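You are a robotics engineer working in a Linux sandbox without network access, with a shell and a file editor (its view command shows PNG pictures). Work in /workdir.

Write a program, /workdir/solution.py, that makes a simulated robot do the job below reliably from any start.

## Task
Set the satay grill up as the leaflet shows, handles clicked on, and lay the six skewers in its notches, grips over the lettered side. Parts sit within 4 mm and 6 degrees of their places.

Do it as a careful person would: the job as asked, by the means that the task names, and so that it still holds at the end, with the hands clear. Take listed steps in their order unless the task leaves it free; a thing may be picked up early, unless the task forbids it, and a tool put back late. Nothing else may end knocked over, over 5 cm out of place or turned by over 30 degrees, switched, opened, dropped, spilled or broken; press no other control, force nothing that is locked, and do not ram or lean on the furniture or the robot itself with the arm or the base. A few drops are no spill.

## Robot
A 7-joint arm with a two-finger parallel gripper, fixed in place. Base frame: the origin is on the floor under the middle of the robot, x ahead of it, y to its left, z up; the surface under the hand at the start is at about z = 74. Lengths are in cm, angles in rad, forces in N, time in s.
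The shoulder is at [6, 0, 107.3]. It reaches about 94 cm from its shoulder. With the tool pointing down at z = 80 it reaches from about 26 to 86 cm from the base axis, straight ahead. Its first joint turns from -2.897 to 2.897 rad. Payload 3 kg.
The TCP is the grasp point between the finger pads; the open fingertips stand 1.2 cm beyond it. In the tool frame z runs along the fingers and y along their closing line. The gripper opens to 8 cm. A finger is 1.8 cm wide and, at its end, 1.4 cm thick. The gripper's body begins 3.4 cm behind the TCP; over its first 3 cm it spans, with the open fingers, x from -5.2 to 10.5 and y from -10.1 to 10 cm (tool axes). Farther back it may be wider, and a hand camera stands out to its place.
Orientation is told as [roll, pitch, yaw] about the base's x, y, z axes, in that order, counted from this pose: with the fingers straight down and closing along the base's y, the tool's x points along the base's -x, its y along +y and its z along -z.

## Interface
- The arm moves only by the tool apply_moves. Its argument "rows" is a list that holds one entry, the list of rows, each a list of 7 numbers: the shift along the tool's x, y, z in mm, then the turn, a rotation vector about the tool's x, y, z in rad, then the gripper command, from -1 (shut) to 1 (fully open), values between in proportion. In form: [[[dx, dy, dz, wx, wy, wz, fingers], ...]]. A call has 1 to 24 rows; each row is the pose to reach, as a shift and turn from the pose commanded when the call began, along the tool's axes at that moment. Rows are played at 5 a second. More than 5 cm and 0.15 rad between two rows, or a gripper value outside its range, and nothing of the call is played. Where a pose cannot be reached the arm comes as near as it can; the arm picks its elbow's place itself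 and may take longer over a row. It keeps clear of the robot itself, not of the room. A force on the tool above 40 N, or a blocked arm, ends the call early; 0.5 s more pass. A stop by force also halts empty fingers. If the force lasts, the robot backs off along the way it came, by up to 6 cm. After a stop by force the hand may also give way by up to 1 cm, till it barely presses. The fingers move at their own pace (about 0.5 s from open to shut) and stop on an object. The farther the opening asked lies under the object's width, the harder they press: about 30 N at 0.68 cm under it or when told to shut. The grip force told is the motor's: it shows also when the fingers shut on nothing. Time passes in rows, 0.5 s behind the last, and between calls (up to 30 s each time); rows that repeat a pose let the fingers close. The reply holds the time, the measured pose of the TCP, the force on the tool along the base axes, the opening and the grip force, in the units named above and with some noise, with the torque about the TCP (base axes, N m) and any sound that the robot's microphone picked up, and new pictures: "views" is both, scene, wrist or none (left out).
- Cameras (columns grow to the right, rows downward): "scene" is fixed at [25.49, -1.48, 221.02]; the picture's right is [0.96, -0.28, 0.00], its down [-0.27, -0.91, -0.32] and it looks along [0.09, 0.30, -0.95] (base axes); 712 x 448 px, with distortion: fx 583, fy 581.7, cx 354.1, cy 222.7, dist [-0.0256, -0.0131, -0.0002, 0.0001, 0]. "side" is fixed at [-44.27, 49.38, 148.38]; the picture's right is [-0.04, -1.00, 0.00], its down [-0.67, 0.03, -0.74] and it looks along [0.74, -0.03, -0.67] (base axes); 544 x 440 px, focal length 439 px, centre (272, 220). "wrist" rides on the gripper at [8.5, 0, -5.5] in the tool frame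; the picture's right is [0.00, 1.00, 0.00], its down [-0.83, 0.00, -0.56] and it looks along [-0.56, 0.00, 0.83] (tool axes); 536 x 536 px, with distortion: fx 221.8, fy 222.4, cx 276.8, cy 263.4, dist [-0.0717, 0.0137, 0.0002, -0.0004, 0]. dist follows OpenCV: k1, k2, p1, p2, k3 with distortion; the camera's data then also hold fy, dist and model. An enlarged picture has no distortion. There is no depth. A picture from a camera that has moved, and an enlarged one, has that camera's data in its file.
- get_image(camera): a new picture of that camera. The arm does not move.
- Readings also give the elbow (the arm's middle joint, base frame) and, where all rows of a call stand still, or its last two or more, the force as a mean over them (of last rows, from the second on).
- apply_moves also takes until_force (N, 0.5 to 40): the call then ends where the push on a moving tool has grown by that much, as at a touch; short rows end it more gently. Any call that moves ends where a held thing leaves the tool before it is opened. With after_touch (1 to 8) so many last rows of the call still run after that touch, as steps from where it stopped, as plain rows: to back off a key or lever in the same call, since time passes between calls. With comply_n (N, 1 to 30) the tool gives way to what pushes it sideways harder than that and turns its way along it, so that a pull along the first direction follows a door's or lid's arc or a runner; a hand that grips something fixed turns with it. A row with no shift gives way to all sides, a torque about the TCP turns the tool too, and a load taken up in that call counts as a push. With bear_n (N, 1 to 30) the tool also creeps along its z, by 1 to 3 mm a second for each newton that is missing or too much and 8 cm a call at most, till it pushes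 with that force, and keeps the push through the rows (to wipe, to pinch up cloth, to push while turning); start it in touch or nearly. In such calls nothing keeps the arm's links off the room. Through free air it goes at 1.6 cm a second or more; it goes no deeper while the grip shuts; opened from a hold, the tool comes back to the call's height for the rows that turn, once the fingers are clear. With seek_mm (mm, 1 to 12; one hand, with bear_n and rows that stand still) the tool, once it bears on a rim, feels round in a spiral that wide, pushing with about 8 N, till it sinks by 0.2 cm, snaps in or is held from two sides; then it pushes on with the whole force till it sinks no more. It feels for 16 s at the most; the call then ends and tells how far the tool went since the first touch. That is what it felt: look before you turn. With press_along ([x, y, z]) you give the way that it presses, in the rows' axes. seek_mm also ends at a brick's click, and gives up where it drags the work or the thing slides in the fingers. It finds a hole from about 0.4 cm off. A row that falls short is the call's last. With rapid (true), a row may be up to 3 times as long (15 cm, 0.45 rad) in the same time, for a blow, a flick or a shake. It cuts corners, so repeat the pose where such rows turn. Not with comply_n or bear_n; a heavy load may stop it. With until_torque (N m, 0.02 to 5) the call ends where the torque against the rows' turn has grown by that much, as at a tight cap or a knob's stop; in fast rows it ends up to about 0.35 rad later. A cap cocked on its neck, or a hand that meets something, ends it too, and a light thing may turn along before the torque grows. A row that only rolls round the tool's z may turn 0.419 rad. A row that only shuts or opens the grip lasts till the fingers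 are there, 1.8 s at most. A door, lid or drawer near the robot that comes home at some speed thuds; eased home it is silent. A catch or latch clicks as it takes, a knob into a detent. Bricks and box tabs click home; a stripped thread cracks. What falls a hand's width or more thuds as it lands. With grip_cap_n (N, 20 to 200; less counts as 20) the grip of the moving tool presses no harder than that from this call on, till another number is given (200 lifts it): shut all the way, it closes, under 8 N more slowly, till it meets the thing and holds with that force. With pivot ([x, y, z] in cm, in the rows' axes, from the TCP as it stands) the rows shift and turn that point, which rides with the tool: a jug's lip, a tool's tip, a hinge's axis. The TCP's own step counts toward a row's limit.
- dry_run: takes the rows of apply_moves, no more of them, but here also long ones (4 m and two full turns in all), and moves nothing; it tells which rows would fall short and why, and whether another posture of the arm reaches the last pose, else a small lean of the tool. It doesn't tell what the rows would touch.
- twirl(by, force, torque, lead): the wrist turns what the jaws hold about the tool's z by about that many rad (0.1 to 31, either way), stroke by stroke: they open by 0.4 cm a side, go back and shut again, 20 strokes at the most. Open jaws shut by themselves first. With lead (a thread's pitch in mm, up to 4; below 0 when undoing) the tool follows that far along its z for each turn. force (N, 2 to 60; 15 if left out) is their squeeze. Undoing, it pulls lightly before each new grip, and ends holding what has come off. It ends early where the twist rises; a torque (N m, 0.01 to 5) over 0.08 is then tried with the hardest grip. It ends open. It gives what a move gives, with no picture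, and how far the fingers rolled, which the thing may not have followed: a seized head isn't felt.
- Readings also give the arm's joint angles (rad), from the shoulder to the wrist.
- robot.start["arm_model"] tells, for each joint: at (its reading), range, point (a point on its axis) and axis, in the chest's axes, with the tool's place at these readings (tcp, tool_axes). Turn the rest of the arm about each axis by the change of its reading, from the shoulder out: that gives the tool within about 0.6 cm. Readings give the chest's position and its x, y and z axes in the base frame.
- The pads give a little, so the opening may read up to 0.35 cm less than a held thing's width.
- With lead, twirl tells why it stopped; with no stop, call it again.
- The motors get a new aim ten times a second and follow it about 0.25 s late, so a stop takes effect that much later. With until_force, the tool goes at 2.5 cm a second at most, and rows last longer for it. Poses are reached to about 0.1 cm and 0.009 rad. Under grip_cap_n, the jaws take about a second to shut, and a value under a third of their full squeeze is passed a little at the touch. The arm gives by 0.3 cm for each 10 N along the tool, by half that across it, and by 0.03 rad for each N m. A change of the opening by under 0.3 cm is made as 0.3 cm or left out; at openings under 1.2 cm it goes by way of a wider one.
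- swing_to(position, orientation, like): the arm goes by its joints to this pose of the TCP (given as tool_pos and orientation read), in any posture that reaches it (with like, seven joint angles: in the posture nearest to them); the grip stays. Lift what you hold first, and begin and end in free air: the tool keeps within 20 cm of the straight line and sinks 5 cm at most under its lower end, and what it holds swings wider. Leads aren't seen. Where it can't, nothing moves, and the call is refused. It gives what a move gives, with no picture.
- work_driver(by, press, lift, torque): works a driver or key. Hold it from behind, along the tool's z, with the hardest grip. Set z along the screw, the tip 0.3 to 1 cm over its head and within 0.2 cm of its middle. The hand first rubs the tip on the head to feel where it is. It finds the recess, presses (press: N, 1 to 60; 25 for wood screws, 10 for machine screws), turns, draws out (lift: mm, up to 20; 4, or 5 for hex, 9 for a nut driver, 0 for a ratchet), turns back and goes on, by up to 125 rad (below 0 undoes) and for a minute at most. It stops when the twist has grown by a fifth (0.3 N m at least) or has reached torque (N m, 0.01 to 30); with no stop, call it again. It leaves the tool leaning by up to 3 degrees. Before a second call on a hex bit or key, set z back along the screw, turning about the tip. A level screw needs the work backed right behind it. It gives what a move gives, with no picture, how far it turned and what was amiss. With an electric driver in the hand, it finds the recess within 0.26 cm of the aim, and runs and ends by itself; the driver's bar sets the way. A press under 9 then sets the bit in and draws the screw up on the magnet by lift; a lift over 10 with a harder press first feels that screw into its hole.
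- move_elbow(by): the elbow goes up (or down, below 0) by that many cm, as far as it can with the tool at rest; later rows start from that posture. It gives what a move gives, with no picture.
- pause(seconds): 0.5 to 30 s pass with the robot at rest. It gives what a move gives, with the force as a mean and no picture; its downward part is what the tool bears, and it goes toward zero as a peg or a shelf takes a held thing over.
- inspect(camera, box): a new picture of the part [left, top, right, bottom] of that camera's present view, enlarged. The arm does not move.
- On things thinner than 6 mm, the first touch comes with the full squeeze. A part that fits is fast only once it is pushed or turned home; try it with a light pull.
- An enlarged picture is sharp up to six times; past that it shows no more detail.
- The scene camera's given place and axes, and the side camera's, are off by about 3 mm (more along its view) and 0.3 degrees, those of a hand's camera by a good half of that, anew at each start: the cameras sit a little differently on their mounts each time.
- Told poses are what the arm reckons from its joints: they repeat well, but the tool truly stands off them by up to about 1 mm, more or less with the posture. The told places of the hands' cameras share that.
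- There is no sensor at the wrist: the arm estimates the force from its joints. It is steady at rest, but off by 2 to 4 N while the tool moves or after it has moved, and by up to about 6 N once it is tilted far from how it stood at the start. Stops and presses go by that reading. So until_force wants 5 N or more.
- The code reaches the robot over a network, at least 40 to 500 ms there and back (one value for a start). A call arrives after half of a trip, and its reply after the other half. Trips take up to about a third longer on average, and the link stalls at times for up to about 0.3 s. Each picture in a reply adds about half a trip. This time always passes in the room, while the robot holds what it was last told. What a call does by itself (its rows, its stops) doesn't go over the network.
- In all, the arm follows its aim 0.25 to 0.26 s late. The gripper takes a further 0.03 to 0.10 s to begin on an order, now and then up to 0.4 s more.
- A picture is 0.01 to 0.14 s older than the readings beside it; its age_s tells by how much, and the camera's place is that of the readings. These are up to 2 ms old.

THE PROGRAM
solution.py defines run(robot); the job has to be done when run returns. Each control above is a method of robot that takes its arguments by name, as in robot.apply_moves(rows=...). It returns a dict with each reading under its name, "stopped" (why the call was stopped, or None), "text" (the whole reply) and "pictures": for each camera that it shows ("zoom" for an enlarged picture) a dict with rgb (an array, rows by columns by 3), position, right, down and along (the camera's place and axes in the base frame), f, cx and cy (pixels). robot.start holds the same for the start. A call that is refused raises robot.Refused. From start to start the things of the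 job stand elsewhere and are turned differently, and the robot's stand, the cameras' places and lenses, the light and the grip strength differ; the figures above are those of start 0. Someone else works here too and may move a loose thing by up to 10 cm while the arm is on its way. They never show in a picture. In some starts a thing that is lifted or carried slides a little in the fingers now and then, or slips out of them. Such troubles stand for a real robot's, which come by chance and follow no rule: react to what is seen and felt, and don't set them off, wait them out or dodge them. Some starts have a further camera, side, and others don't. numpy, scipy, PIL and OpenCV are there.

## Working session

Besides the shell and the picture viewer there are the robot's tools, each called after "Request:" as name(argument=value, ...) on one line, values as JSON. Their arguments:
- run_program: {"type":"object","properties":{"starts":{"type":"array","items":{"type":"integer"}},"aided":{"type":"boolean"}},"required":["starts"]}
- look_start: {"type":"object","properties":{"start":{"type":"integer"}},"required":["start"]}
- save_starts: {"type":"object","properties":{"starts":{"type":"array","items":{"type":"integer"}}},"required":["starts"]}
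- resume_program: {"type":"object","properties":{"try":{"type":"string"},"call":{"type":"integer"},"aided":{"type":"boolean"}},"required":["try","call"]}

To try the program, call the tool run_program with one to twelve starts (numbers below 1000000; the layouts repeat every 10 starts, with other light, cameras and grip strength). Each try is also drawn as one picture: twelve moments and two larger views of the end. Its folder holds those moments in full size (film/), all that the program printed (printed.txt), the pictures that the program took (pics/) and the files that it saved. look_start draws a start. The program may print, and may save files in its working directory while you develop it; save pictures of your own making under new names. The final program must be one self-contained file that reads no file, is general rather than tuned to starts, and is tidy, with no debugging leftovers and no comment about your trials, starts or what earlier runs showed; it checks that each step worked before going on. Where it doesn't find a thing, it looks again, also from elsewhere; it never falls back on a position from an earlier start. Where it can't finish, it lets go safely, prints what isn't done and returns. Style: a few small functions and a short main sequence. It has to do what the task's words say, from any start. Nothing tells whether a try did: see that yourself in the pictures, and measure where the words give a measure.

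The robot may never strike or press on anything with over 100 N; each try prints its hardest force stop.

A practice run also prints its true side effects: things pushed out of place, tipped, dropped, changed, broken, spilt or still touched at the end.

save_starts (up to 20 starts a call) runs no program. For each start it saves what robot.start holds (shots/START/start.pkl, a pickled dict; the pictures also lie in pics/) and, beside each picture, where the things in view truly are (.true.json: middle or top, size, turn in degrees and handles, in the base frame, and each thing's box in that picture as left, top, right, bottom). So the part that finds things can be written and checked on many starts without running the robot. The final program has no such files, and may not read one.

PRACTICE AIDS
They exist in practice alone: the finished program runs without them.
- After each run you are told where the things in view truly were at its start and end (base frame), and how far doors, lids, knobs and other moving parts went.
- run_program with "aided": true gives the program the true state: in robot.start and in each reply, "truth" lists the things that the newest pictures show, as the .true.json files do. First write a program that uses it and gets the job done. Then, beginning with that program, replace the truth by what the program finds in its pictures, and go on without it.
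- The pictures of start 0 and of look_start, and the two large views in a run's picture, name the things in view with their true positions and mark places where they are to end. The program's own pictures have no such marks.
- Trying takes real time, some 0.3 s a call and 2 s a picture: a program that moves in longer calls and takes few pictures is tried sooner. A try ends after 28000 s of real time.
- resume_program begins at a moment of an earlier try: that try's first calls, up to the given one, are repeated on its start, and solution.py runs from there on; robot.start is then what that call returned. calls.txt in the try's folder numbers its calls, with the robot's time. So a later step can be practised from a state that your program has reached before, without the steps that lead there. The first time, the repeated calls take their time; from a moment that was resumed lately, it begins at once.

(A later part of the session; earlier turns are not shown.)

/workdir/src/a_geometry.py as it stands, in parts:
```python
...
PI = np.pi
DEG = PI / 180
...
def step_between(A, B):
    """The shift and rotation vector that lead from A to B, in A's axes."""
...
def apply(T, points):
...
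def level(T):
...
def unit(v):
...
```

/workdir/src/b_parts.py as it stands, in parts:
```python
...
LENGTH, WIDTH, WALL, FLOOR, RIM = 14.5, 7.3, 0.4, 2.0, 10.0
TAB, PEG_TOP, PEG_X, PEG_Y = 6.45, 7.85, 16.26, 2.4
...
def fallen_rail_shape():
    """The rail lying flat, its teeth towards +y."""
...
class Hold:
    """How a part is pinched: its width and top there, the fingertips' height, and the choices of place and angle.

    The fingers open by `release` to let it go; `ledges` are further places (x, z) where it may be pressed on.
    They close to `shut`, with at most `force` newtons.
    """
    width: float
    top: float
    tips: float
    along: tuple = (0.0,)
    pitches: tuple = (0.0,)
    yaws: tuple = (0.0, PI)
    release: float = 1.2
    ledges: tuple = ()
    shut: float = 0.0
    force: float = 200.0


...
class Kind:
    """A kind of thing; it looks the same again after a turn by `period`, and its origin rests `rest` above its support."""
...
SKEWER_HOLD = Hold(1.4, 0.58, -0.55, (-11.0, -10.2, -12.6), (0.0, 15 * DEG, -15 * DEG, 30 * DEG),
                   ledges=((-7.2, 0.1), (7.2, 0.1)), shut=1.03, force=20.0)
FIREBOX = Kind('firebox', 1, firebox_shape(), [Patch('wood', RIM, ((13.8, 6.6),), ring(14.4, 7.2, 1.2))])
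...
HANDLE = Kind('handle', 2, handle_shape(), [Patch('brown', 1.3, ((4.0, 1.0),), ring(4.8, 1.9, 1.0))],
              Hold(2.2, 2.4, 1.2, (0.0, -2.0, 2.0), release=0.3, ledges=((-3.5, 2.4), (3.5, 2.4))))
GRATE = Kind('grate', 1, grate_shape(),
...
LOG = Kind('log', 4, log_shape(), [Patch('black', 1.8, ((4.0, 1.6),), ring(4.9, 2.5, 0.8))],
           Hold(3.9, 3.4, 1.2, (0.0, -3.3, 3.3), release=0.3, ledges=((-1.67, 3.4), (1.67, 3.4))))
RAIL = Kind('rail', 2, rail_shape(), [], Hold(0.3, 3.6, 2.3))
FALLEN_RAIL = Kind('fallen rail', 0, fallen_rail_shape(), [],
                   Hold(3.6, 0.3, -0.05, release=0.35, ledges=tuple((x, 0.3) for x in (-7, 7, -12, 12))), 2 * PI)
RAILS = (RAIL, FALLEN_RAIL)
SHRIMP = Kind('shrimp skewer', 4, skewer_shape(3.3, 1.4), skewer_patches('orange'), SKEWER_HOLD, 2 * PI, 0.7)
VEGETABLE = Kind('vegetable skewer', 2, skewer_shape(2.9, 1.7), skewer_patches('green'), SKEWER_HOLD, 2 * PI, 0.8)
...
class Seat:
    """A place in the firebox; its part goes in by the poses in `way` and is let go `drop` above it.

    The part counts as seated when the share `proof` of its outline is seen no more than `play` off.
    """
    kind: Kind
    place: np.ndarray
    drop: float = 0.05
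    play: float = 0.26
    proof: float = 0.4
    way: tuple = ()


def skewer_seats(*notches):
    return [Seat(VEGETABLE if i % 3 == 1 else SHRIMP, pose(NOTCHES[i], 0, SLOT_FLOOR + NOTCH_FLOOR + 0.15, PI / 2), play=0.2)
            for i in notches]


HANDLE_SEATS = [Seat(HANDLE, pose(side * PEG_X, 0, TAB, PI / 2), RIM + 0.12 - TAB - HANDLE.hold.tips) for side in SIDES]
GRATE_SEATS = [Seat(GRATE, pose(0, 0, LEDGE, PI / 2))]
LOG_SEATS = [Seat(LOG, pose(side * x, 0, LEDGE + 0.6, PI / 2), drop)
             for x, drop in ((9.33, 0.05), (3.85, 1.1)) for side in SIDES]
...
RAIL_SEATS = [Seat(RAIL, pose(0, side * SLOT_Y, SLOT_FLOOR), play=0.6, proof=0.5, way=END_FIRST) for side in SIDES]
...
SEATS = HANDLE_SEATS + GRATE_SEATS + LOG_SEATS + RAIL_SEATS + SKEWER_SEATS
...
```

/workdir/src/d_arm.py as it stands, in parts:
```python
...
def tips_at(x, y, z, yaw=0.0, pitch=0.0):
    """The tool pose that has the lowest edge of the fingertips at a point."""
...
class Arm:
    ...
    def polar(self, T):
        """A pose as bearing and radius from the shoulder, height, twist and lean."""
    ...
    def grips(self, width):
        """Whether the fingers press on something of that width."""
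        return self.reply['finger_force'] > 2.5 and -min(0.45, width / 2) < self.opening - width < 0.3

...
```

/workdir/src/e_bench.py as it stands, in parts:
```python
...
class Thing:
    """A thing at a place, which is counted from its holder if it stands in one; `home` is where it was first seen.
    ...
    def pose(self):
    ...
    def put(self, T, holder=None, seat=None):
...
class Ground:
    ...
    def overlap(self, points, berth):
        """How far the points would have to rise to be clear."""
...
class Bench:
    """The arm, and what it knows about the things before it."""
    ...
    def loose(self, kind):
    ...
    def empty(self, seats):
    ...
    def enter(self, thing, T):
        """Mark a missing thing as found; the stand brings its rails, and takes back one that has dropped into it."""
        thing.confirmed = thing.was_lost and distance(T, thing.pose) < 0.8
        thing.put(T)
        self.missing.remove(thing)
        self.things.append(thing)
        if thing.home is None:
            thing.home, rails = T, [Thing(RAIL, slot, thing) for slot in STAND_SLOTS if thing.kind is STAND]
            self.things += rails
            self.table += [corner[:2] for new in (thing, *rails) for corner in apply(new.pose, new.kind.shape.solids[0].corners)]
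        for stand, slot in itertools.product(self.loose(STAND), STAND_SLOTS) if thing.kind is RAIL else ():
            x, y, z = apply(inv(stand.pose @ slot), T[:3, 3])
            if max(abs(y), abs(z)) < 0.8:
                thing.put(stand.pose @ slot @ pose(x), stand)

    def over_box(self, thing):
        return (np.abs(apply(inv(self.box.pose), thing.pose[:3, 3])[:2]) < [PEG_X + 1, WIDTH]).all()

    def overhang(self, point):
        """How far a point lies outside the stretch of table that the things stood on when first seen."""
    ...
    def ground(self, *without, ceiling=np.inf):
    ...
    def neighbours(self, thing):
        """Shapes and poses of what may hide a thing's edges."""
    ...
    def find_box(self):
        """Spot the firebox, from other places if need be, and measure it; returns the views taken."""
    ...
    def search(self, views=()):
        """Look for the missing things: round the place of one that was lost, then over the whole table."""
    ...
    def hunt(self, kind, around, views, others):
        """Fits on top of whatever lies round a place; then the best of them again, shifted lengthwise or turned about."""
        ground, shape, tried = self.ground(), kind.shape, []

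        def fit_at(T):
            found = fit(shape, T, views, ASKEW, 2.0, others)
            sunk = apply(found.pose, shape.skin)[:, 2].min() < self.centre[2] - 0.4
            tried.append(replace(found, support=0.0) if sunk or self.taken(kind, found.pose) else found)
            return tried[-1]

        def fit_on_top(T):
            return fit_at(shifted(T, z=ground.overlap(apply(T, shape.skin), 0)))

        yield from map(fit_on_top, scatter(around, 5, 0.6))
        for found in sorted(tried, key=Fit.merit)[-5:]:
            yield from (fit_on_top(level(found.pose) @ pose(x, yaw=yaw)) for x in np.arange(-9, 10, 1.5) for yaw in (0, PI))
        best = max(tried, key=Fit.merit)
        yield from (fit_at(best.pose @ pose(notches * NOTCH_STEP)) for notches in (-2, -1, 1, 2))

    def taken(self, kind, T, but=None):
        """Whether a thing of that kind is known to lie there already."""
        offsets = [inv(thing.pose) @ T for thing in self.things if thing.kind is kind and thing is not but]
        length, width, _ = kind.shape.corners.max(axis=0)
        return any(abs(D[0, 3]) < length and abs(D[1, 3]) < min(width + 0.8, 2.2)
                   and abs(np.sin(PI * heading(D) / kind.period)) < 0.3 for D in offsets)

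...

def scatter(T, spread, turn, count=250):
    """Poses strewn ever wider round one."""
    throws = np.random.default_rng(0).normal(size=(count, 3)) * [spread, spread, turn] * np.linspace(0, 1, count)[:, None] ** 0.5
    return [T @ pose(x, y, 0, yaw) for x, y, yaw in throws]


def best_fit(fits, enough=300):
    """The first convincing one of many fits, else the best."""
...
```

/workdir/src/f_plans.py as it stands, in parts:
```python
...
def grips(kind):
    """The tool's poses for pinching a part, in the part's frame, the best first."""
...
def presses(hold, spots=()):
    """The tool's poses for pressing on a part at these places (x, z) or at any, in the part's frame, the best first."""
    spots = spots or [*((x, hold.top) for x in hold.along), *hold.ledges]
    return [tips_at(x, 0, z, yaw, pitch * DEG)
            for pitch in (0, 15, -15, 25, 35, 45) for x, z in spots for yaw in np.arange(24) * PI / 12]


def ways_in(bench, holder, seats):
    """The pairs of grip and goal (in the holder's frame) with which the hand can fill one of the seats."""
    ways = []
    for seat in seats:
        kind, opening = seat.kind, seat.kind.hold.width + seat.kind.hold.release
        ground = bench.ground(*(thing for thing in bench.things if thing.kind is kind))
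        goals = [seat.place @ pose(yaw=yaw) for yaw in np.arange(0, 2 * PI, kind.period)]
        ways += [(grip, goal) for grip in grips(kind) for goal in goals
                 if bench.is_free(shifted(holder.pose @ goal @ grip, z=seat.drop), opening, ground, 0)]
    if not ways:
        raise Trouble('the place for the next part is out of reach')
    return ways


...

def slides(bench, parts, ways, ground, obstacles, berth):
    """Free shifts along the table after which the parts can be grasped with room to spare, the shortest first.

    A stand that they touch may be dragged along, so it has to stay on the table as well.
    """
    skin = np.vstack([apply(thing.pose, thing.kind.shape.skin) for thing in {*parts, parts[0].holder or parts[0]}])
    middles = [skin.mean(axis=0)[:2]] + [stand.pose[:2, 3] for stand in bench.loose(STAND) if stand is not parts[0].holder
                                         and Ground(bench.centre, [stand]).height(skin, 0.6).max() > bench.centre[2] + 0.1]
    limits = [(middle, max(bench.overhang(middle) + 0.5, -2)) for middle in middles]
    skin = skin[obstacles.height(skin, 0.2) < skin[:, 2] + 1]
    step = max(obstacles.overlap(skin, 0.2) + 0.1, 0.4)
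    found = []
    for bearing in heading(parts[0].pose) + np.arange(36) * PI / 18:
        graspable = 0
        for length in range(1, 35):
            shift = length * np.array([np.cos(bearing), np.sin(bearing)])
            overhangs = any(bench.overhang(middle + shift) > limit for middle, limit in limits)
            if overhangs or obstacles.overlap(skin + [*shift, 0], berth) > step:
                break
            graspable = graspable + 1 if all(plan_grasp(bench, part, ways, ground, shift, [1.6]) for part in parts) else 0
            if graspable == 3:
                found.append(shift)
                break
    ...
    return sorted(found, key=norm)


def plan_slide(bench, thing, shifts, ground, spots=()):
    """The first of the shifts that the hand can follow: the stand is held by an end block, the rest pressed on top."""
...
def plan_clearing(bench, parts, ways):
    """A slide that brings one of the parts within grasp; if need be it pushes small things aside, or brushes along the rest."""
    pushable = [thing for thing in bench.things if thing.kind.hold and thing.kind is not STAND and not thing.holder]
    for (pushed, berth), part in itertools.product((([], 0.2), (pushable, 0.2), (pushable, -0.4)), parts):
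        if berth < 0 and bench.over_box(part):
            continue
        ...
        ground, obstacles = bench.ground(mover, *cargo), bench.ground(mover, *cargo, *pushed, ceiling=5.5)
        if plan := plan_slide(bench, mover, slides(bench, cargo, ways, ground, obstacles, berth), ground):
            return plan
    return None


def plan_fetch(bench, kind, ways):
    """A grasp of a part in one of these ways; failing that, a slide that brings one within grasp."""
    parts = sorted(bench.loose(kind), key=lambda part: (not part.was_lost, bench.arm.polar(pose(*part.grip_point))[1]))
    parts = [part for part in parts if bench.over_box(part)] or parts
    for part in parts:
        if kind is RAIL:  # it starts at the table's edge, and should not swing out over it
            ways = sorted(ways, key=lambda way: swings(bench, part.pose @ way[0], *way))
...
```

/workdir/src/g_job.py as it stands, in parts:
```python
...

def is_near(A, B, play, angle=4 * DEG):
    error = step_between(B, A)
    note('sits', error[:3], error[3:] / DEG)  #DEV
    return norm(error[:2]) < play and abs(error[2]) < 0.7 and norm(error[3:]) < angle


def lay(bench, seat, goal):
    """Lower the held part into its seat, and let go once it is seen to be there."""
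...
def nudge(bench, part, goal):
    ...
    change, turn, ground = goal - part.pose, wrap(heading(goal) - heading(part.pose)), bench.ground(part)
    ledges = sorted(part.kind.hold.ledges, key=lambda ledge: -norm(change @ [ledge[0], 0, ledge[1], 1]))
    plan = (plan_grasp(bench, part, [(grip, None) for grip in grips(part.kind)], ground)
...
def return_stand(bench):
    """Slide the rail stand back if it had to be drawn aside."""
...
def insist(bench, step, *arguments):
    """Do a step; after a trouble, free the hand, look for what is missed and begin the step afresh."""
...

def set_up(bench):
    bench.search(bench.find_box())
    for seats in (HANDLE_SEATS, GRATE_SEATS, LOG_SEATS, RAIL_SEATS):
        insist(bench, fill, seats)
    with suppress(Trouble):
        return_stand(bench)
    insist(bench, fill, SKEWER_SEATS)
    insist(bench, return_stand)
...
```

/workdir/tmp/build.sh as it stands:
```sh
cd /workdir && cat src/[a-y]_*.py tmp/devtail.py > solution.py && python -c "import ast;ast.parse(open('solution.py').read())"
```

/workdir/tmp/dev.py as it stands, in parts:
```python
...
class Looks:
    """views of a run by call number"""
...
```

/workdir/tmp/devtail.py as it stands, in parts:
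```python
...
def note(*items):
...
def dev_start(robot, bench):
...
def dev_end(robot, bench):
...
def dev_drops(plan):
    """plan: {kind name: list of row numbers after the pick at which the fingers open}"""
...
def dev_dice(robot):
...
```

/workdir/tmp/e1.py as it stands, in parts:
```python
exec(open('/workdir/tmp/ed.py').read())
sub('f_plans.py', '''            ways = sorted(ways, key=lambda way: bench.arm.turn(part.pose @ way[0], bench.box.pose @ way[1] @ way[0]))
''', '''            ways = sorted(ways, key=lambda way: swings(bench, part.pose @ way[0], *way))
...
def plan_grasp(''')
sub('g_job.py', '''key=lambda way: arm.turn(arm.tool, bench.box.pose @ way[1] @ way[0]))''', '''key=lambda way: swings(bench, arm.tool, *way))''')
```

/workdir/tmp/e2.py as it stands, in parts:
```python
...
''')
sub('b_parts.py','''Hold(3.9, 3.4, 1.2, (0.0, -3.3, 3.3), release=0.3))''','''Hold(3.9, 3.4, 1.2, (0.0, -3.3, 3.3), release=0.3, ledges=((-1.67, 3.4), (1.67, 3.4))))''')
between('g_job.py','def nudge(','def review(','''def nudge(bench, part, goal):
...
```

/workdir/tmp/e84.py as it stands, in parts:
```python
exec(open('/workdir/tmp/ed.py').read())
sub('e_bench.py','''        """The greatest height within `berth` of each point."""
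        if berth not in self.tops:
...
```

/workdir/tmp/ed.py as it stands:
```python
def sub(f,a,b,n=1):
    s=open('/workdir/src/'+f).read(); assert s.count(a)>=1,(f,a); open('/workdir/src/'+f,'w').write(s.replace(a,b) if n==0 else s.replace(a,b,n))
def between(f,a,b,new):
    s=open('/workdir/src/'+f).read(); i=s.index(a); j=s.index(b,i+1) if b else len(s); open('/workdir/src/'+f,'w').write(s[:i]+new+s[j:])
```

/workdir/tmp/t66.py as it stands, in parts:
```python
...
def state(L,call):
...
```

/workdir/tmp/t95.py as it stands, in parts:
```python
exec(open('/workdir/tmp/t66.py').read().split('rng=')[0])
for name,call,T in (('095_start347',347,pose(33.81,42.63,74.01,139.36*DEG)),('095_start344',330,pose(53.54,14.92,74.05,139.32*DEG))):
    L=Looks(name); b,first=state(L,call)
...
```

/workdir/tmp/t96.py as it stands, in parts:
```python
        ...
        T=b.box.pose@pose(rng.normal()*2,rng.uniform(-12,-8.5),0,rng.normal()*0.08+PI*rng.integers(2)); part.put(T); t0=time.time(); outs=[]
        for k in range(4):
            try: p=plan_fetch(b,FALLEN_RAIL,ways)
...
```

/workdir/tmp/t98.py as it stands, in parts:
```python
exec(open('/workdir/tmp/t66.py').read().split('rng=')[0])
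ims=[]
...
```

View /workdir/tmp/a.png

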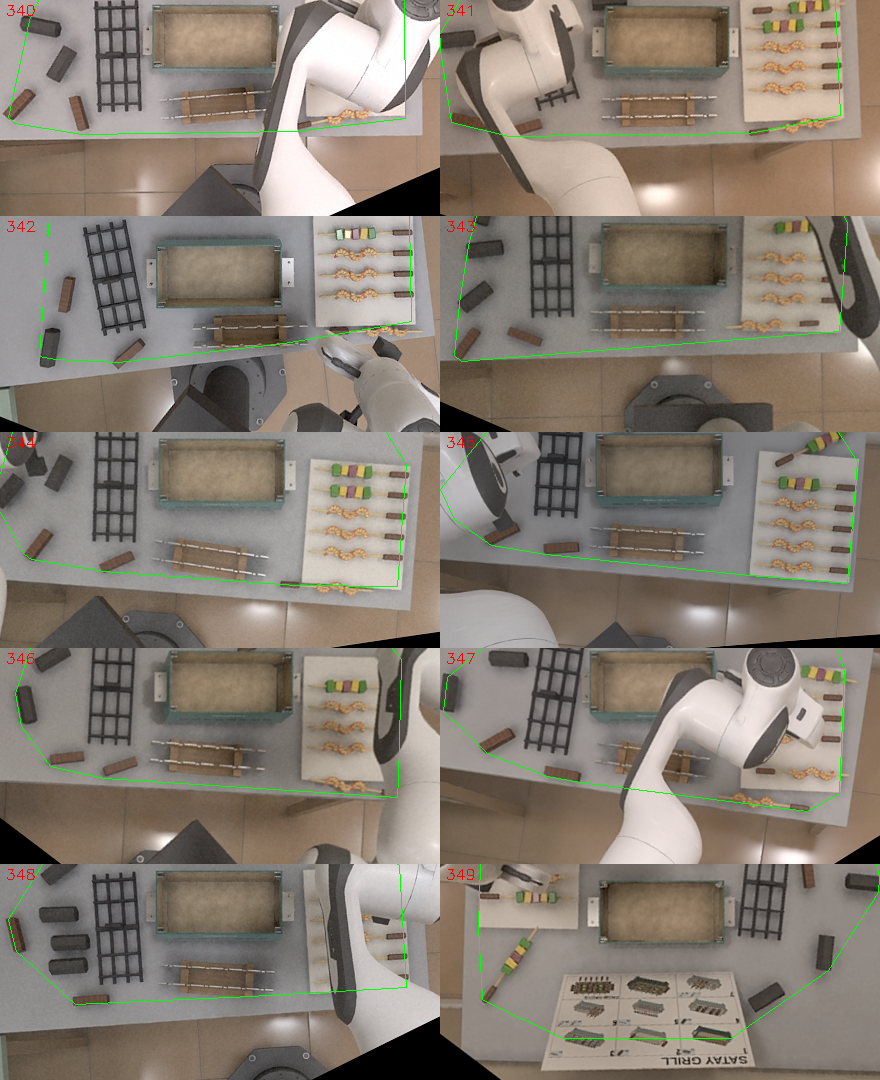

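```bash
cd /workdir; cat > tmp/e87.py <<'EOF'
exec(open('/workdir/tmp/ed.py').read())
# ledges as points
sub('b_parts.py',"`ledges` are further places (x, z) where it may be pressed on.","`ledges` are further points where it may be pressed on.")
sub('b_parts.py',"ledges=((-7.2, 0.1), (7.2, 0.1))","ledges=((-7.2, 0, 0.1), (7.2, 0, 0.1))")
sub('b_parts.py',"ledges=((-3.5, 2.4), (3.5, 2.4))","ledges=((-3.5, 0, 2.4), (3.5, 0, 2.4))")
sub('b_parts.py',"ledges=((-1.67, 3.4), (1.67, 3.4))","ledges=((-1.67, 0, 3.4), (1.67, 0, 3.4))")
sub('b_parts.py',"""FALLEN_RAIL = Kind('fallen rail', 0, fallen_rail_shape(), [],
                   Hold(3.6, 0.3, -0.05, release=0.35, ledges=tuple((x, 0.3) for x in (-7, 7, -12, 12))), 2 * PI)
RAILS = (RAIL, FALLEN_RAIL)
""","""RAIL_FACE = tuple((x, y, 0.3) for y in (0, -1.3, 1.3) for x in (0, -4.5, 4.5, -9, 9, -13, 13))
FALLEN_RAIL = Kind('fallen rail', 0, fallen_rail_shape(), [], Hold(3.6, 0.3, -0.05, release=0.35, ledges=RAIL_FACE[1:]), 2 * PI)
RAILS = (RAIL, FALLEN_RAIL)
""")
sub('f_plans.py','''at these places (x, z) or at any, in the part's frame, the best first."""
    spots = spots or [*((x, hold.top) for x in hold.along), *hold.ledges]
    return [tips_at(x, 0, z, yaw, pitch * DEG)
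            for pitch in (0, 15, -15, 25, 35, 45) for x, z in spots for yaw in np.arange(24) * PI / 12]''',
'''at these points or at any, in the part's frame, the best first."""
    spots = spots or [*((x, 0, hold.top) for x in hold.along), *hold.ledges]
    return [tips_at(*spot, yaw, pitch * DEG)
            for pitch in (0, 15, -15, 25, 35, 45) for spot in spots for yaw in np.arange(24) * PI / 12]''')
sub('g_job.py',"-norm(change @ [ledge[0], 0, ledge[1], 1]))","-norm(change @ [*ledge, 1]))")
# edge tier
sub('f_plans.py',"def slides(bench, parts, ways, ground, obstacles, berth):","def slides(bench, parts, ways, ground, obstacles, berth, margin):")
sub('f_plans.py',"""    A stand that they touch may be dragged along, so it has to stay on the table as well.
""","""    Their middle keeps `margin` from the table's edge, and so does that of a stand which they touch and may drag along.
""")
sub('f_plans.py',"max(bench.overhang(middle) + 0.5, -2))","max(bench.overhang(middle) + 0.5, -margin))")
sub('f_plans.py',"""    for (pushed, berth), part in itertools.product((([], 0.2), (pushable, 0.2), (pushable, -0.4)), parts):""",
"""    liberties = ([], 0.2, 2), (pushable, 0.2, 2), (pushable, -0.4, 2), (pushable, -0.4, 0)
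    for (pushed, berth, margin), part in itertools.product(liberties, parts):""")
sub('f_plans.py',"obstacles, berth), ground):","obstacles, berth, margin), ground):")
EOF
python3 tmp/e87.py; for s in 340 341; do python3 tmp/t96.py 095_start$s > tmp/o_$s.txt 2>&1 & done; wait;  for s in 343 344; do python3 tmp/t96.py 095_start$s > tmp/o_$s.txt 2>&1 & done; wait; cat tmp/o_34[0134].txt
```

```text
095_start340 0 [  1.8 -10.  178.6] stand [-22. -17.] NONE 2
095_start340 1 [ -1.9 -10.  173.3] stand [-22. -17.] NONE 2
095_start340 0 [  1.1  -9.9 172.7] stand [-22. -17.] NONE 2
095_start340 1 [ -1.4  -8.6 178. ] stand [-22. -17.] NONE 2
095_start340 0 [ -1.3 -10.  172.1] stand [-22. -17.] NONE 2
095_start340 1 [  -1.4  -10.6 -176. ] stand [-22. -17.] NONE 2
Counter({'NONE': 6})
095_start341 0 [  3.1 -10.3  -5. ] stand [-20. -19.] slide[  1. -11.]p0 grasp 2
095_start341 1 [   2.4  -11.  -172.3] stand [-20. -19.] NONE 2
095_start341 0 [  1.5 -11.4 177.5] stand [-20. -19.] slide[-25.   1.]p35 grasp 1
095_start341 1 [  1.9 -10.7   8.3] stand [-20. -19.] NONE 2
095_start341 0 [-5.2 -9.5  2.2] stand [-20. -19.] slide[-18.  -1.]p0 grasp 2
095_start341 1 [ -0.5 -10.3 170.3] stand [-20. -19.] slide[-24.  -0.]p-15 grasp 2
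Counter({'grasp': 4, 'NONE': 2})
095_start343 0 [  0.9 -11.7  -1. ] stand [-21. -18.] NONE 2
095_start343 1 [ -1.9 -11.1  -0.5] stand [-21. -18.] slide[-32.   0.]p35 grasp 1
095_start343 0 [ -0.7 -11.9  -5.8] stand [-21. -18.] slide[-28.   3.]p35 grasp 1
095_start343 1 [  0.5 -10.8  10.8] stand [-21. -18.] NONE 2
095_start343 0 [  2.8  -9.7 179.2] stand [-21. -18.] slide[-31.   0.]p35 grasp 1
095_start343 1 [ -0.9 -11.6 176.7] stand [-21. -18.] slide[-33.   2.]p35 grasp 1
Counter({'grasp': 4, 'NONE': 2})
095_start344 0 [ -2.  -10.6  -2.3] stand [ -3. -19.] slide[-22.   1.]p35 grasp 1
095_start344 1 [-0.7 -8.6 -4.3] stand [ -3. -19.] NONE 2
095_start344 0 [ 2.  -9.2 -2.7] stand [ -3. -19.] NONE 2
095_start344 1 [ -0.2 -10.9   0.1] stand [ -3. -19.] slide[-23.  -0.]p35 grasp 1
095_start344 0 [  -1.4   -9.6 -179.3] stand [ -3. -19.] slide[-22.  -0.]p35 grasp 1
095_start344 1 [ -0.1 -10.7  -4.6] stand [ -3. -19.] slide[-24.   2.]p35 grasp 1
Counter({'grasp': 4, 'NONE': 2})
```

```bash
cd /workdir; cat > tmp/e88.py <<'EOF'
exec(open('/workdir/tmp/ed.py').read())
sub('f_plans.py','''    """A slide that brings one of the parts within grasp; if need be it pushes small things aside, or brushes along the rest."""
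''','''    """A slide that brings one of the parts within grasp.

    If need be it pushes small things aside, brushes along the rest, goes nearer to the edge, or goes only a part of the way.
    """
''')
sub('f_plans.py',"""    liberties = ([], 0.2, 2), (pushable, 0.2, 2), (pushable, -0.4, 2), (pushable, -0.4, 0)
    for (pushed, berth, margin), part in itertools.product(liberties, parts):""",
"""    liberties = ([], 0.2, 2, 35), (pushable, 0.2, 2, 35), (pushable, -0.4, 2, 35), (pushable, -0.4, 0, 35), (pushable, -0.4, 0, 4)
    for (pushed, berth, margin, longest), part in itertools.product(liberties, parts):""")
sub('f_plans.py',"""        if plan := plan_slide(bench, mover, slides(bench, cargo, ways, ground, obstacles, berth, margin), ground):
""","""        shifts = [unit(shift) * min(norm(shift), longest) for shift in slides(bench, cargo, ways, ground, obstacles, berth, margin)]
        if plan := plan_slide(bench, mover, shifts, ground):
""")
EOF
python3 tmp/e88.py; sed -i 's/for k in range(4):/for k in range(5):/' tmp/t96.py; for s in 340 341; do python3 tmp/t96.py 095_start$s > tmp/o_$s.txt 2>&1 & done; wait;  for s in 343 344; do python3 tmp/t96.py 095_start$s > tmp/o_$s.txt 2>&1 & done; wait; cat tmp/o_34[0134].txt
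```

```text
095_start340 0 [  1.8 -10.  178.6] stand [-22. -17.] slide[ 1. -4.]p35 slide[ 2. -7.]p0 grasp 5
095_start340 1 [ -1.9 -10.  173.3] stand [-22. -17.] slide[ 3. -2.]p35 slide[-30.   3.]p35 grasp 5
095_start340 0 [  1.1  -9.9 172.7] stand [-22. -17.] slide[ 3. -3.]p-15 slide[ 5. -8.]p0 grasp 5
095_start340 1 [ -1.4  -8.6 178. ] stand [-22. -17.] slide[ 2. -3.]p35 NONE 5
095_start340 0 [ -1.3 -10.  172.1] stand [-22. -17.] slide[ 3. -3.]p-15 slide[-4.  1.]p0 slide[-26.   4.]p35 grasp 7
095_start340 1 [  -1.4  -10.6 -176. ] stand [-22. -17.] NONE 2
Counter({'grasp': 4, 'NONE': 2})
095_start341 0 [  3.1 -10.3  -5. ] stand [-20. -19.] slide[  1. -11.]p0 grasp 3
095_start341 1 [   2.4  -11.  -172.3] stand [-20. -19.] NONE 3
095_start341 0 [  1.5 -11.4 177.5] stand [-20. -19.] slide[-25.   1.]p35 grasp 1
095_start341 1 [  1.9 -10.7   8.3] stand [-20. -19.] NONE 3
095_start341 0 [-5.2 -9.5  2.2] stand [-20. -19.] slide[-18.  -1.]p0 grasp 2
095_start341 1 [ -0.5 -10.3 170.3] stand [-20. -19.] slide[-24.  -0.]p-15 grasp 2
Counter({'grasp': 4, 'NONE': 2})
095_start343 0 [  0.9 -11.7  -1. ] stand [-21. -18.] NONE 3
095_start343 1 [ -1.9 -11.1  -0.5] stand [-21. -18.] slide[-32.   0.]p35 grasp 1
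095_start343 0 [ -0.7 -11.9  -5.8] stand [-21. -18.] slide[-28.   3.]p35 grasp 1
095_start343 1 [  0.5 -10.8  10.8] stand [-21. -18.] NONE 2
095_start343 0 [  2.8  -9.7 179.2] stand [-21. -18.] slide[-31.   0.]p35 grasp 2
095_start343 1 [ -0.9 -11.6 176.7] stand [-21. -18.] slide[-33.   2.]p35 grasp 1
Counter({'grasp': 4, 'NONE': 2})
095_start344 0 [ -2.  -10.6  -2.3] stand [ -3. -19.] slide[-22.   1.]p35 grasp 1
095_start344 1 [-0.7 -8.6 -4.3] stand [ -3. -19.] slide[-4. -0.]p35 slide[-19.  -2.]p25 grasp 3
095_start344 0 [ 2.  -9.2 -2.7] stand [ -3. -19.] NONE 3
095_start344 1 [ -0.2 -10.9   0.1] stand [ -3. -19.] slide[-23.  -0.]p35 grasp 1
095_start344 0 [  -1.4   -9.6 -179.3] stand [ -3. -19.] slide[-22.  -0.]p35 grasp 1
095_start344 1 [ -0.1 -10.7  -4.6] stand [ -3. -19.] slide[-24.   2.]p35 grasp 1
Counter({'grasp': 5, 'NONE': 1})
```

```bash
cd /workdir; cat > tmp/e89.py <<'EOF'
exec(open('/workdir/tmp/ed.py').read())
# teeth
sub('b_parts.py',"RAILS = (RAIL, FALLEN_RAIL)\n","RAILS = (RAIL, FALLEN_RAIL)\nTEETH = {RAIL: [(-12, 0, 3.15), (12, 0, 3.15)], FALLEN_RAIL: [(-12, 1.35, 0.15), (12, 1.35, 0.15)]}\n")
sub('e_bench.py','''        """Whether a thing of that kind is known to lie there already."""
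        offsets =''','''        """Whether a thing of that kind is known to lie there already; a rail is told by its row of teeth."""
        for rail in (thing for thing in self.things if kind in RAILS and thing.kind is RAIL and thing is not but):
            if np.abs(apply(inv(rail.pose) @ T, TEETH[kind]) - TEETH[RAIL])[:, 1:].max() < 1:
                return True
        offsets =''')
# low ground
sub('e_bench.py','''    def over_box(self, thing):
        return (np.abs(apply(inv(self.box.pose), thing.pose[:3, 3])[:2]) < [PEG_X + 1, WIDTH]).all()''',
'''    def over_box(self, T):
        return (np.abs(apply(inv(self.box.pose), T[:3, 3])[:2]) < [PEG_X + 1, WIDTH]).all()''')
sub('f_plans.py',"berth < 0 and bench.over_box(part):","berth < 0 and bench.over_box(part.pose):")
sub('f_plans.py',"if bench.over_box(part)] or parts","if bench.over_box(part.pose)] or parts")
sub('e_bench.py',"ground, shape, tried = self.ground(), kind.shape, []","high, low, shape, tried = self.ground(), self.ground(ceiling=FLOOR - 0.1), kind.shape, []")
sub('e_bench.py',"z=ground.overlap(apply(T, shape.skin), 0)))","z=(high if self.over_box(T) else low).overlap(apply(T, shape.skin), 0)))")
# seat
sub('e_bench.py','''        """Mark a missing thing as found; the stand brings its rails, and takes back one that has dropped into it."""''',
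'''        """Mark a missing thing as found; the stand brings its rails, and a part may have dropped into its slot or its seat."""''')
sub('e_bench.py','''                thing.put(stand.pose @ slot @ pose(x), stand)
''','''                thing.put(stand.pose @ slot @ pose(x), stand)
        for seat in self.empty(SEATS) if thing.kind is not HANDLE else ():
            for goal in seat.goals:
                if seat.kind is thing.kind and is_near(T, self.box.pose @ goal, seat.play):
                    thing.put(self.box.pose @ goal, self.box, seat)
''')
sub('b_parts.py','''    way: tuple = ()

''','''    way: tuple = ()

    @property
    def goals(self):
        return [self.place @ pose(yaw=yaw) for yaw in np.arange(0, 2 * PI, self.kind.period)]

''')
sub('f_plans.py','''        goals = [seat.place @ pose(yaw=yaw) for yaw in np.arange(0, 2 * PI, kind.period)]
        ways += [(grip, goal) for grip in grips(kind) for goal in goals
''','''        ways += [(grip, goal) for grip in grips(kind) for goal in seat.goals
''')
near='''def is_near(A, B, play, angle=4 * DEG):
    error = step_between(B, A)
    note('sits', error[:3], error[3:] / DEG)  #DEV
    return norm(error[:2]) < play and abs(error[2]) < 0.7 and norm(error[3:]) < angle


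'''
sub('g_job.py',near,'')
sub('e_bench.py','def scatter(T,',near+'def scatter(T,')
# order of the rails
sub('f_plans.py','''    parts = sorted(bench.loose(kind), key=lambda part: (not part.was_lost, bench.arm.polar(pose(*part.grip_point))[1]))
''','''    outwards = -1 if kind is RAIL else 1  # the rail behind goes first, so as not to be carried over the other
    parts = sorted(bench.loose(kind), key=lambda part: (not part.was_lost, outwards * bench.arm.polar(pose(*part.grip_point))[1]))
''')
sub('f_plans.py',"# it starts at the table's edge, and should not swing out over it","# it is long, and should not swing out over the table's edge")
sub('g_job.py','''def set_up(bench):
    bench.search(bench.find_box())
    for seats in (HANDLE_SEATS, GRATE_SEATS, LOG_SEATS, RAIL_SEATS):
        insist(bench, fill, seats)
    with suppress(Trouble):
        return_stand(bench)
''','''def set_rails(bench):
    """Set the far rail and then the near one; the logs are looked over again if a rail may have fallen on them."""
    insist(bench, fill, sorted(RAIL_SEATS, key=lambda seat: -bench.arm.polar(bench.box.pose @ seat.place)[1]))
    if any(thing.was_lost for thing in bench.things if thing.kind is RAIL):
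        insist(bench, review, LOG_SEATS)
        insist(bench, fill, LOG_SEATS)
    with suppress(Trouble):
        return_stand(bench)


def set_up(bench):
    bench.search(bench.find_box())
    for seats in (HANDLE_SEATS, GRATE_SEATS, LOG_SEATS):
        insist(bench, fill, seats)
    set_rails(bench)
''')
sub('d_arm.py',"-min(0.45, width / 2) < self.opening - width < 0.3","-min(0.45, width / 2) < self.opening - width < min(0.3, width * 0.7)")
EOF
python3 tmp/e89.py; grep -n "over_box" src/*.py; grep -h "pinch rail" runs/0[6-9]*/log.txt | awk '{print $6}' | sort | uniq -c; grep -h "STOOD UP" runs/0[6-9]*/log.txt | awk '{print $5}' | sort | uniq -c; cat tmp/t92.py | head -40
```

```text
src/e_bench.py:125:    def over_box(self, T):
src/e_bench.py:348:            return fit_at(shifted(T, z=(high if self.over_box(T) else low).overlap(apply(T, shape.skin), 0)))
src/f_plans.py:108:        if berth < 0 and bench.over_box(part.pose):
src/f_plans.py:123:    parts = [part for part in parts if bench.over_box(part.pose)] or parts
      2 -0.000
      1 -0.002
      1 -0.004
      1 -0.005
      2 -0.006
      2 -0.008
      1 -0.009
      2 -0.011
      1 -0.012
      3 -0.014
      2 -0.018
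      3 -0.019
      3 -0.020
      1 -0.021
      4 -0.025
      1 -0.026
      1 -0.027
      2 -0.031
      1 -0.032
      2 -0.035
      2 -0.037
      1 -0.038
      1 -0.039
      1 -0.042
      1 -0.045
      3 -0.046
      2 -0.047
      1 -0.049
      2 -0.051
      2 -0.055
      1 -0.057
      1 -0.064
      1 -0.065
      2 -0.069
      1 -0.111
      2 0.000
      1 0.001
      2 0.002
      2 0.004
      2 0.007
      1 0.008
      2 0.009
      1 0.011
      1 0.014
      1 0.017
      1 0.018
      1 0.019
      2 0.020
      1 0.021
      1 0.023
      2 0.025
      2 0.026
      1 0.027
      1 0.029
      2 0.031
      1 0.032
      2 0.037
      1 0.039
      1 0.041
      1 0.042
      1 0.043
      2 0.044
      1 0.047
      1 0.050
      1 0.053
      3 0.054
      1 0.058
      1 0.060
      1 0.063
      2 0.064
      1 0.065
      1 0.066
      1 0.072
      1 0.073
      1 0.074
      1 0.081
      2 0.083
      1 0.096
      8 0.260
     21 0.270
     35 0.280
     66 0.290
     14 0.300
      1 0.310
      1 0.400
      1 0.460
      1 0.530
      1 0.590
     17 0.270
      1 0.280
      7 0.290
      1 0.300
import glob,re,json,os,numpy as np
rows=[]
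for d in sorted(glob.glob('/workdir/runs/0[5-9]*')):
    if not os.path.exists(d+'/truths.txt') or not os.path.exists(d+'/log.txt'): continue
    L=[l for l in open(d+'/log.txt') if 'RUMMAGED' in l and l.rstrip().endswith('rail')]
    if not L: continue
    T=[json.loads(l) for l in open(d+'/truths.txt')]
    for a,b in zip(L[::2],L[1::2]):
        c=[]
        for l in (a,b):
            m=re.match(r'\[(\d+) .*?RUMMAGED \[([^\]]*)\] s=([\d.]+) n=(\d+)',l); c.append((float(m[3]),int(m[4]),np.array(m[2].split(),float),int(m[1]),'fallen' in l))
        s,n,p,call,fallen=max(c,key=lambda x:x[0])
        tr=[t for k,ts in T if call-8<=k<=call for t in ts if 'rail' in t['name']]
        mid=p[:3]+[0,0,0.15 if fallen else 1.8]
        if not tr: continue
        t=min(tr,key=lambda t:np.linalg.norm(np.array(t['centre'])-mid)); e=np.linalg.norm(np.array(t['centre'])-mid)
        ok=e<1.5 and (t['tilt']>45)==fallen
        rows.append((round(s,2),n,'F' if fallen else 'U',round(p[2]-74,1),round(e,1),ok,os.path.basename(d)))
print('true  ',' '.join(f'{s}{k}/{n}@{z}' for s,n,k,z,e,ok,d in sorted(set(r[:6]+('',) for r in rows)) if ok))
print('false ',' '.join(f'{s}{k}/{n}@{z}e{e}' for s,n,k,z,e,ok,d in sorted(set(r[:6]+('',) for r in rows)) if not ok and s>=0.58))
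```

```bash
cd /workdir; grep -E -A6 "pinch rail [-0-9.]+ 0\.(400|460|530)" runs/0[6-9]*/log.txt | grep -v sits | cut -c1-190; python3 tmp/t92.py | fold -w 200
```

```text
runs/094_start336/log.txt:[408 794s] pinch rail -0.102 0.530 25.900
runs/094_start336/log.txt-[412 797s] trial [45.64 45.09 86.36 -42.79 0.05 -0.01] s=0.96 n=235
runs/094_start336/log.txt-[412 797s] load [45.64 45.09 86.36 -42.79 0.05 -0.01] s=0.96 n=235 err=[0. 0. 0.7 0.2] tilt=1 rail moved [0. -0.01 0. -0.1 0. -0.01]
runs/094_start336/log.txt-[412 797s] refit box [41.43 40.52 74.09 -42.52 0. 0.] s=0.74 n=77 err=[-0.1 0. 0.1 -0.5] firebox
runs/094_start336/log.txt-[414 798s] trial [45.64 45.22 84.89 -42.28 0.12 0.] s=0.97 n=233
runs/094_start336/log.txt-[414 798s] load [45.64 45.22 84.89 -42.28 0.12 0.] s=0.97 n=233 err=[0. 0. 0.7 -0.3] tilt=1 rail moved [-0.02 -0.03 0. -0.07 0.01 0.01]
runs/094_start336/log.txt-[414 798s] refit box [41.4 40.53 74.09 -42.48 0. 0.] s=0.67 n=77 err=[-0.1 0. 0.1 -0.5] firebox
--
runs/094_start336/log.txt:[447 874s] pinch rail -0.009 0.460 26.500
runs/094_start336/log.txt-[448 875s] reply stopped in row 3: the held thing left the tool; the commanded pose is now the measured one at [37.07 35.02 88.56 -42.38 0.52 168.88] off [0.02 -0.4
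runs/094_start336/log.txt-[448 875s] TROUBLE the arm was stopped on its way (stopped in row 3: the held thing left the tool; the commanded pose is now the measured one)
runs/094_start336/log.txt-[456 892s] finds rail []
runs/094_start336/log.txt-[456 892s] trial [13.44 42.49 74.07 131.74 -0.02 -0.13] s=0.95 n=387
runs/094_start336/log.txt-[456 892s] RUMMAGED [37.17 34.92 81.07 138.52 -0.18 -1.22] s=0.62 n=539 err=[-0.5 13.3 -1.1 0.5] rail
runs/094_start336/log.txt-[456 892s] RUMMAGED [39.43 33.91 81.17 -42.54 -1.11 12.84] s=0.65 n=512 fallen rail
--
runs/095_start344/log.txt:[367 844s] pinch rail 0.039 0.400 32.800
runs/095_start344/log.txt-[371 848s] trial [62.68 27.35 86.38 139.05 0.24 -0.02] s=0.95 n=231
runs/095_start344/log.txt-[371 848s] load [62.68 27.35 86.38 139.05 0.24 -0.02] s=0.95 n=231 err=[0.2 0. 0.3 0.1] rail moved [0.01 0.06 0. -0.06 0.01 -0.02]
runs/095_start344/log.txt-[371 848s] refit box [58.63 22.51 74.11 -40.69 0. 0.] s=0.62 n=79 err=[-0.1 0. 0.1 0.3] firebox
runs/095_start344/log.txt-[373 849s] trial [62.77 27.36 84.92 139.64 -0.26 -0.01] s=0.93 n=231
runs/095_start344/log.txt-[373 849s] load [62.77 27.36 84.92 139.64 -0.26 -0.01] s=0.93 n=231 err=[0.1 0. 0.3 -0.4] tilt=1 rail moved [0.01 -0.02 0. 0.08 0.01 0.01]
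runs/095_start344/log.txt-[373 849s] refit box [58.65 22.51 74.11 -40.66 0. 0.] s=0.62 n=77 err=[0. 0. 0.1 0.3] firebox
true   0.7F/632@0.0 0.7F/678@-0.0 0.71F/675@0.0 0.71F/677@0.1 0.71F/700@0.0 0.75U/1040@8.4 0.75U/1085@8.5 0.76U/1049@7.6 0.76U/1064@8.4 0.77U/977@8.4 0.78U/968@8.4 0.78U/984@8.4 0.78U/1027@8.3 0.79U/1
038@8.4 0.8U/312@8.6 0.8F/648@0.3 0.8U/1000@8.3 0.8U/1022@8.3 0.8U/1028@8.3 0.8U/1032@8.3 0.81F/652@0.1 0.81U/988@8.3 0.81U/1012@8.3 0.81U/1025@8.3 0.81U/1154@1.1 0.82U/1001@8.3 0.82U/1098@0.8 0.83U/6
02@8.6 0.83F/658@0.3 0.83U/1111@0.6 0.83U/1271@1.1 0.84F/563@0.8 0.84U/578@8.6 0.84F/643@0.2 0.84U/1005@8.3 0.84U/1053@8.3 0.84U/1054@8.3 0.84U/1099@0.6 0.84U/1106@0.5 0.84U/1146@0.5 0.84U/1160@0.7 0.
84U/1191@1.0 0.84U/1193@1.0 0.85F/572@0.1 0.85F/656@0.2 0.85U/915@7.3 0.85U/942@7.3 0.85U/950@7.3 0.85U/1053@8.3 0.85U/1053@8.3 0.85U/1055@8.3 0.85U/1097@0.6 0.85U/1103@0.5 0.85U/1292@-0.1 0.85U/1301@
1.8 0.86F/435@0.8 0.86U/921@7.3 0.86U/932@7.3 0.86U/1077@9.6 0.86U/1093@0.6 0.86U/1096@0.5 0.86U/1097@0.5 0.86U/1097@0.8 0.86U/1147@0.6 0.86U/1226@1.4 0.86U/1254@1.7 0.86U/1256@1.2 0.87U/793@0.1 0.87U
/1111@0.5 0.87U/1132@0.6 0.87U/1214@1.1 0.88U/246@8.6 0.88F/803@0.1 0.88U/1096@0.5 0.88U/1096@0.6 0.88U/1158@0.7 0.88U/1264@0.2 0.89F/425@0.4 0.89F/429@0.8 0.89F/774@2.1 0.89U/1082@0.5 0.9U/1079@0.5 0
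.9U/1146@0.6 0.91F/708@1.6 0.91F/716@0.1 0.91F/724@0.1 0.91U/1133@0.5 0.92F/725@0.1 0.92U/863@9.7 0.93F/723@0.1 0.93F/724@0.1 0.93F/725@0.1 0.93F/725@0.1 0.94F/725@0.1 0.94F/802@0.1 0.94F/803@0.1 0.96
F/654@0.1 0.96F/712@3.5 0.96F/771@1.8 0.96F/804@0.0 0.97F/605@0.0 0.97F/607@0.1 0.97F/616@0.0 0.97F/633@0.1 0.97F/661@0.1 0.97F/664@0.1 0.97F/720@0.1 0.97F/787@0.0 0.97F/803@0.0 0.98F/497@0.2 0.98F/50
1@0.2 0.98F/503@0.2 0.98F/504@0.2 0.98F/604@0.0 0.98F/628@9.9 0.98F/652@0.1 0.98F/660@0.1 0.98F/661@0.1 0.98F/661@0.1 0.98F/662@0.1 0.98F/664@0.1 0.98F/744@0.1 0.98F/764@1.8 0.98F/767@-0.1 0.98F/774@9
.8 0.98F/800@0.1 0.98F/804@0.1 0.98F/804@0.1 0.98F/807@0.1 0.99F/379@1.8 0.99F/405@1.8 0.99F/503@0.2 0.99F/507@0.1 0.99F/640@1.2 0.99F/662@0.1 0.99F/664@1.8 0.99F/707@1.8 0.99F/714@1.8 0.99F/784@-0.0 
0.99F/805@0.1 1.0F/489@2.2 1.0F/606@1.8 1.0F/657@1.7 1.0F/703@9.1
false  0.58F/333@11.4e12.3 0.58F/391@10.4e2.3 0.58U/885@7.9e22.2 0.6F/285@13.1e14.6 0.6F/361@11.4e12.3 0.6F/384@11.8e15.4 0.61F/580@10.3e3.3 0.61F/622@11.8e5.2 0.62F/633@11.8e5.2 0.62F/640@11.9e2.5 0.
62F/641@11.8e5.2 0.62F/645@11.8e5.2 0.62U/1147@12.4e4.8 0.63F/401@0.1e21.6 0.63F/603@11.5e2.2 0.63F/644@0.1e5.8 0.64F/620@11.2e1.9 0.64U/937@1.0e7.6 0.64U/1299@-0.1e23.7 0.65F/512@7.2e13.1 0.65U/772@1
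0.1e9.7 0.65U/839@6.7e2.0 0.66F/465@10.3e1.2 0.66F/620@12.2e4.3 0.67U/512@7.0e13.5 0.68U/311@9.4e18.5 0.69F/568@11.4e4.8 0.7U/628@7.4e13.8 0.71U/862@10.0e9.6 0.73F/163@13.0e9.9 0.74F/335@9.7e1.7 0.74U
/779@8.4e1.5 0.74U/796@7.7e18.5 0.74U/1197@10.5e19.6 0.75U/853@6.5e4.2 0.75U/1219@10.5e20.6 0.75U/1220@10.6e19.9 0.76F/747@1.6e4.5 0.77F/379@11.4e4.8 0.77U/826@7.4e18.0 0.78U/770@7.2e18.3 0.79U/313@0.
9e3.8 0.8F/247@11.7e2.1 0.81U/806@6.0e3.9 0.85F/206@1.5e1.4 0.92U/143@0.6e17.5
```

```bash
cd /workdir; python3 - <<'EOF'
exec(open('/workdir/tmp/ed.py').read())
sub('d_arm.py',"< min(0.3, width * 0.7)","< 0.3")
EOF
cat > tmp/x30.py <<'EOF'
def run(robot):
    bench = Bench(robot); dev_start(robot, bench); dice = dev_dice(robot)
    try:
        bench.search(bench.find_box())
        for seats in (HANDLE_SEATS, GRATE_SEATS, LOG_SEATS): insist(bench, fill, seats)
        if dice.random() < 0.5: insist(bench, fill, sorted(RAIL_SEATS, key=lambda seat: -bench.arm.polar(bench.box.pose @ seat.place)[1])[:1])
        dev_drops({'rail': [int(dice.integers(4, 15))]})
        set_rails(bench)
        insist(bench, return_stand)
    except Trouble as t:
        print('Stopped', t)
    dev_end(robot, bench)
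EOF
cat > tmp/t99.py <<'EOF'
exec(open('/workdir/tmp/t66.py').read().split('rng=')[0])
# replay the rummage on stored views
def again(name,call):
    L=Looks(name); b,first=state(L,call)
    for t in list(b.things):
        if t.kind in RAILS and not t.holder: b.things.remove(t)
    cs=[c for c in L.calls if call-6<=c<=call and L.rows[L.calls.index(c)][1]=='wrist'][-3:]; views=[L[c] for c in cs]
    return b,views,cs
for name,call,T in (('095_start344',323,pose(53.76,17.12,82.6,139*DEG)),('095_start344',291,pose(53.0,15.0,86,139*DEG)),('095_start347',319,pose(37,42,74,139*DEG)),('095_start348',263,pose(53.5,16,86,86*DEG))):
    b,views,cs=again(name,call); thing=Thing(RAIL,T); thing.home=T; thing.was_lost=True; b.missing=[thing]; t0=time.time()
    print(name,cs,[(t['centre'],t['tilt']) for t in DEV['truth'] if 'rail' in t['name']])
    fs=[]
    for kind in RAILS:
        f=best_fit(b.hunt(kind,level(T),views,b.neighbours(thing))); note('R',f,kind); fs.append((f.support,f,kind))
    _,f,kind=max(fs,key=lambda q:q[0]); thing.kind=kind; b.enter(thing,f.pose); print('seat',thing.seat is not None,round(time.time()-t0))
EOF
python3 tmp/t99.py 2>&1 | grep -v sits
```

```text
Still running in the background as job /tmp/bash_jobs.1000/a322a229587a (pid 22162).
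```

```bash
cat /tmp/bash_jobs.1000/a322a229587a/stdout | cut -c1-200
```

```text
095_start344 [319, 321, 323] [([54.5, 17.9, 84.0], 0), ([53.6, 14.8, 74.1], 90)]
[323 0s] R [52.84 17.82 74.72 139.46 0.05 10.18] s=0.76 n=306 err=[-1.2 -1.2 -7.5 0.5] rail
[323 0s] R [53.66 14.84 74.07 -40.7 0.73 -4.18] s=0.94 n=312 fallen rail
seat False 168
095_start344 [287, 289, 291] [([54.5, 17.9, 84.0], 0), ([53.6, 14.8, 74.1], 90)]
[291 0s] R [53.28 16.39 74.47 140.33 -2.59 0.01] s=0.57 n=419 err=[-1.3 1. 2.2 1.3] tilt=90 rail
[291 0s] R [53.58 14.87 74.03 -40.67 -0.07 -2.49] s=0.99 n=346 fallen rail
seat False 160
095_start347 [315, 317, 319] [([37.6, 44.8, 84.0], 0), ([33.8, 42.7, 74.1], 90)]
[319 0s] R [36.43 43.18 73.93 139.04 0.91 -0.89] s=0.70 n=315 err=[0. -2. -8.3 -5.] rail
[319 0s] R [33.93 42.62 73.98 139.39 -0.33 4.5] s=0.82 n=416 fallen rail
seat False 167
095_start348 [259, 261, 263] [([53.7, 16.0, 84.0], 0), ([45.8, 17.5, 76.3], 0)]
[263 0s] R [53.78 15.91 82.27 86.04 0.03 -0.21] s=0.84 n=1056 err=[0.1 0.1 0.1 0.] rail
[263 0s] R [54.56 15.84 84.15 86.18 -0.17 22.03] s=0.68 n=757 fallen rail
seat True 100
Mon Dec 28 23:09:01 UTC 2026
```

```bash
cd /workdir; sh tmp/build.sh; cat tmp/x30.py >> solution.py; python3 -c "import ast;ast.parse(open('solution.py').read())"; rm -rf old/src_v12; cp -r src old/src_v12
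```

```text
(no output)
```

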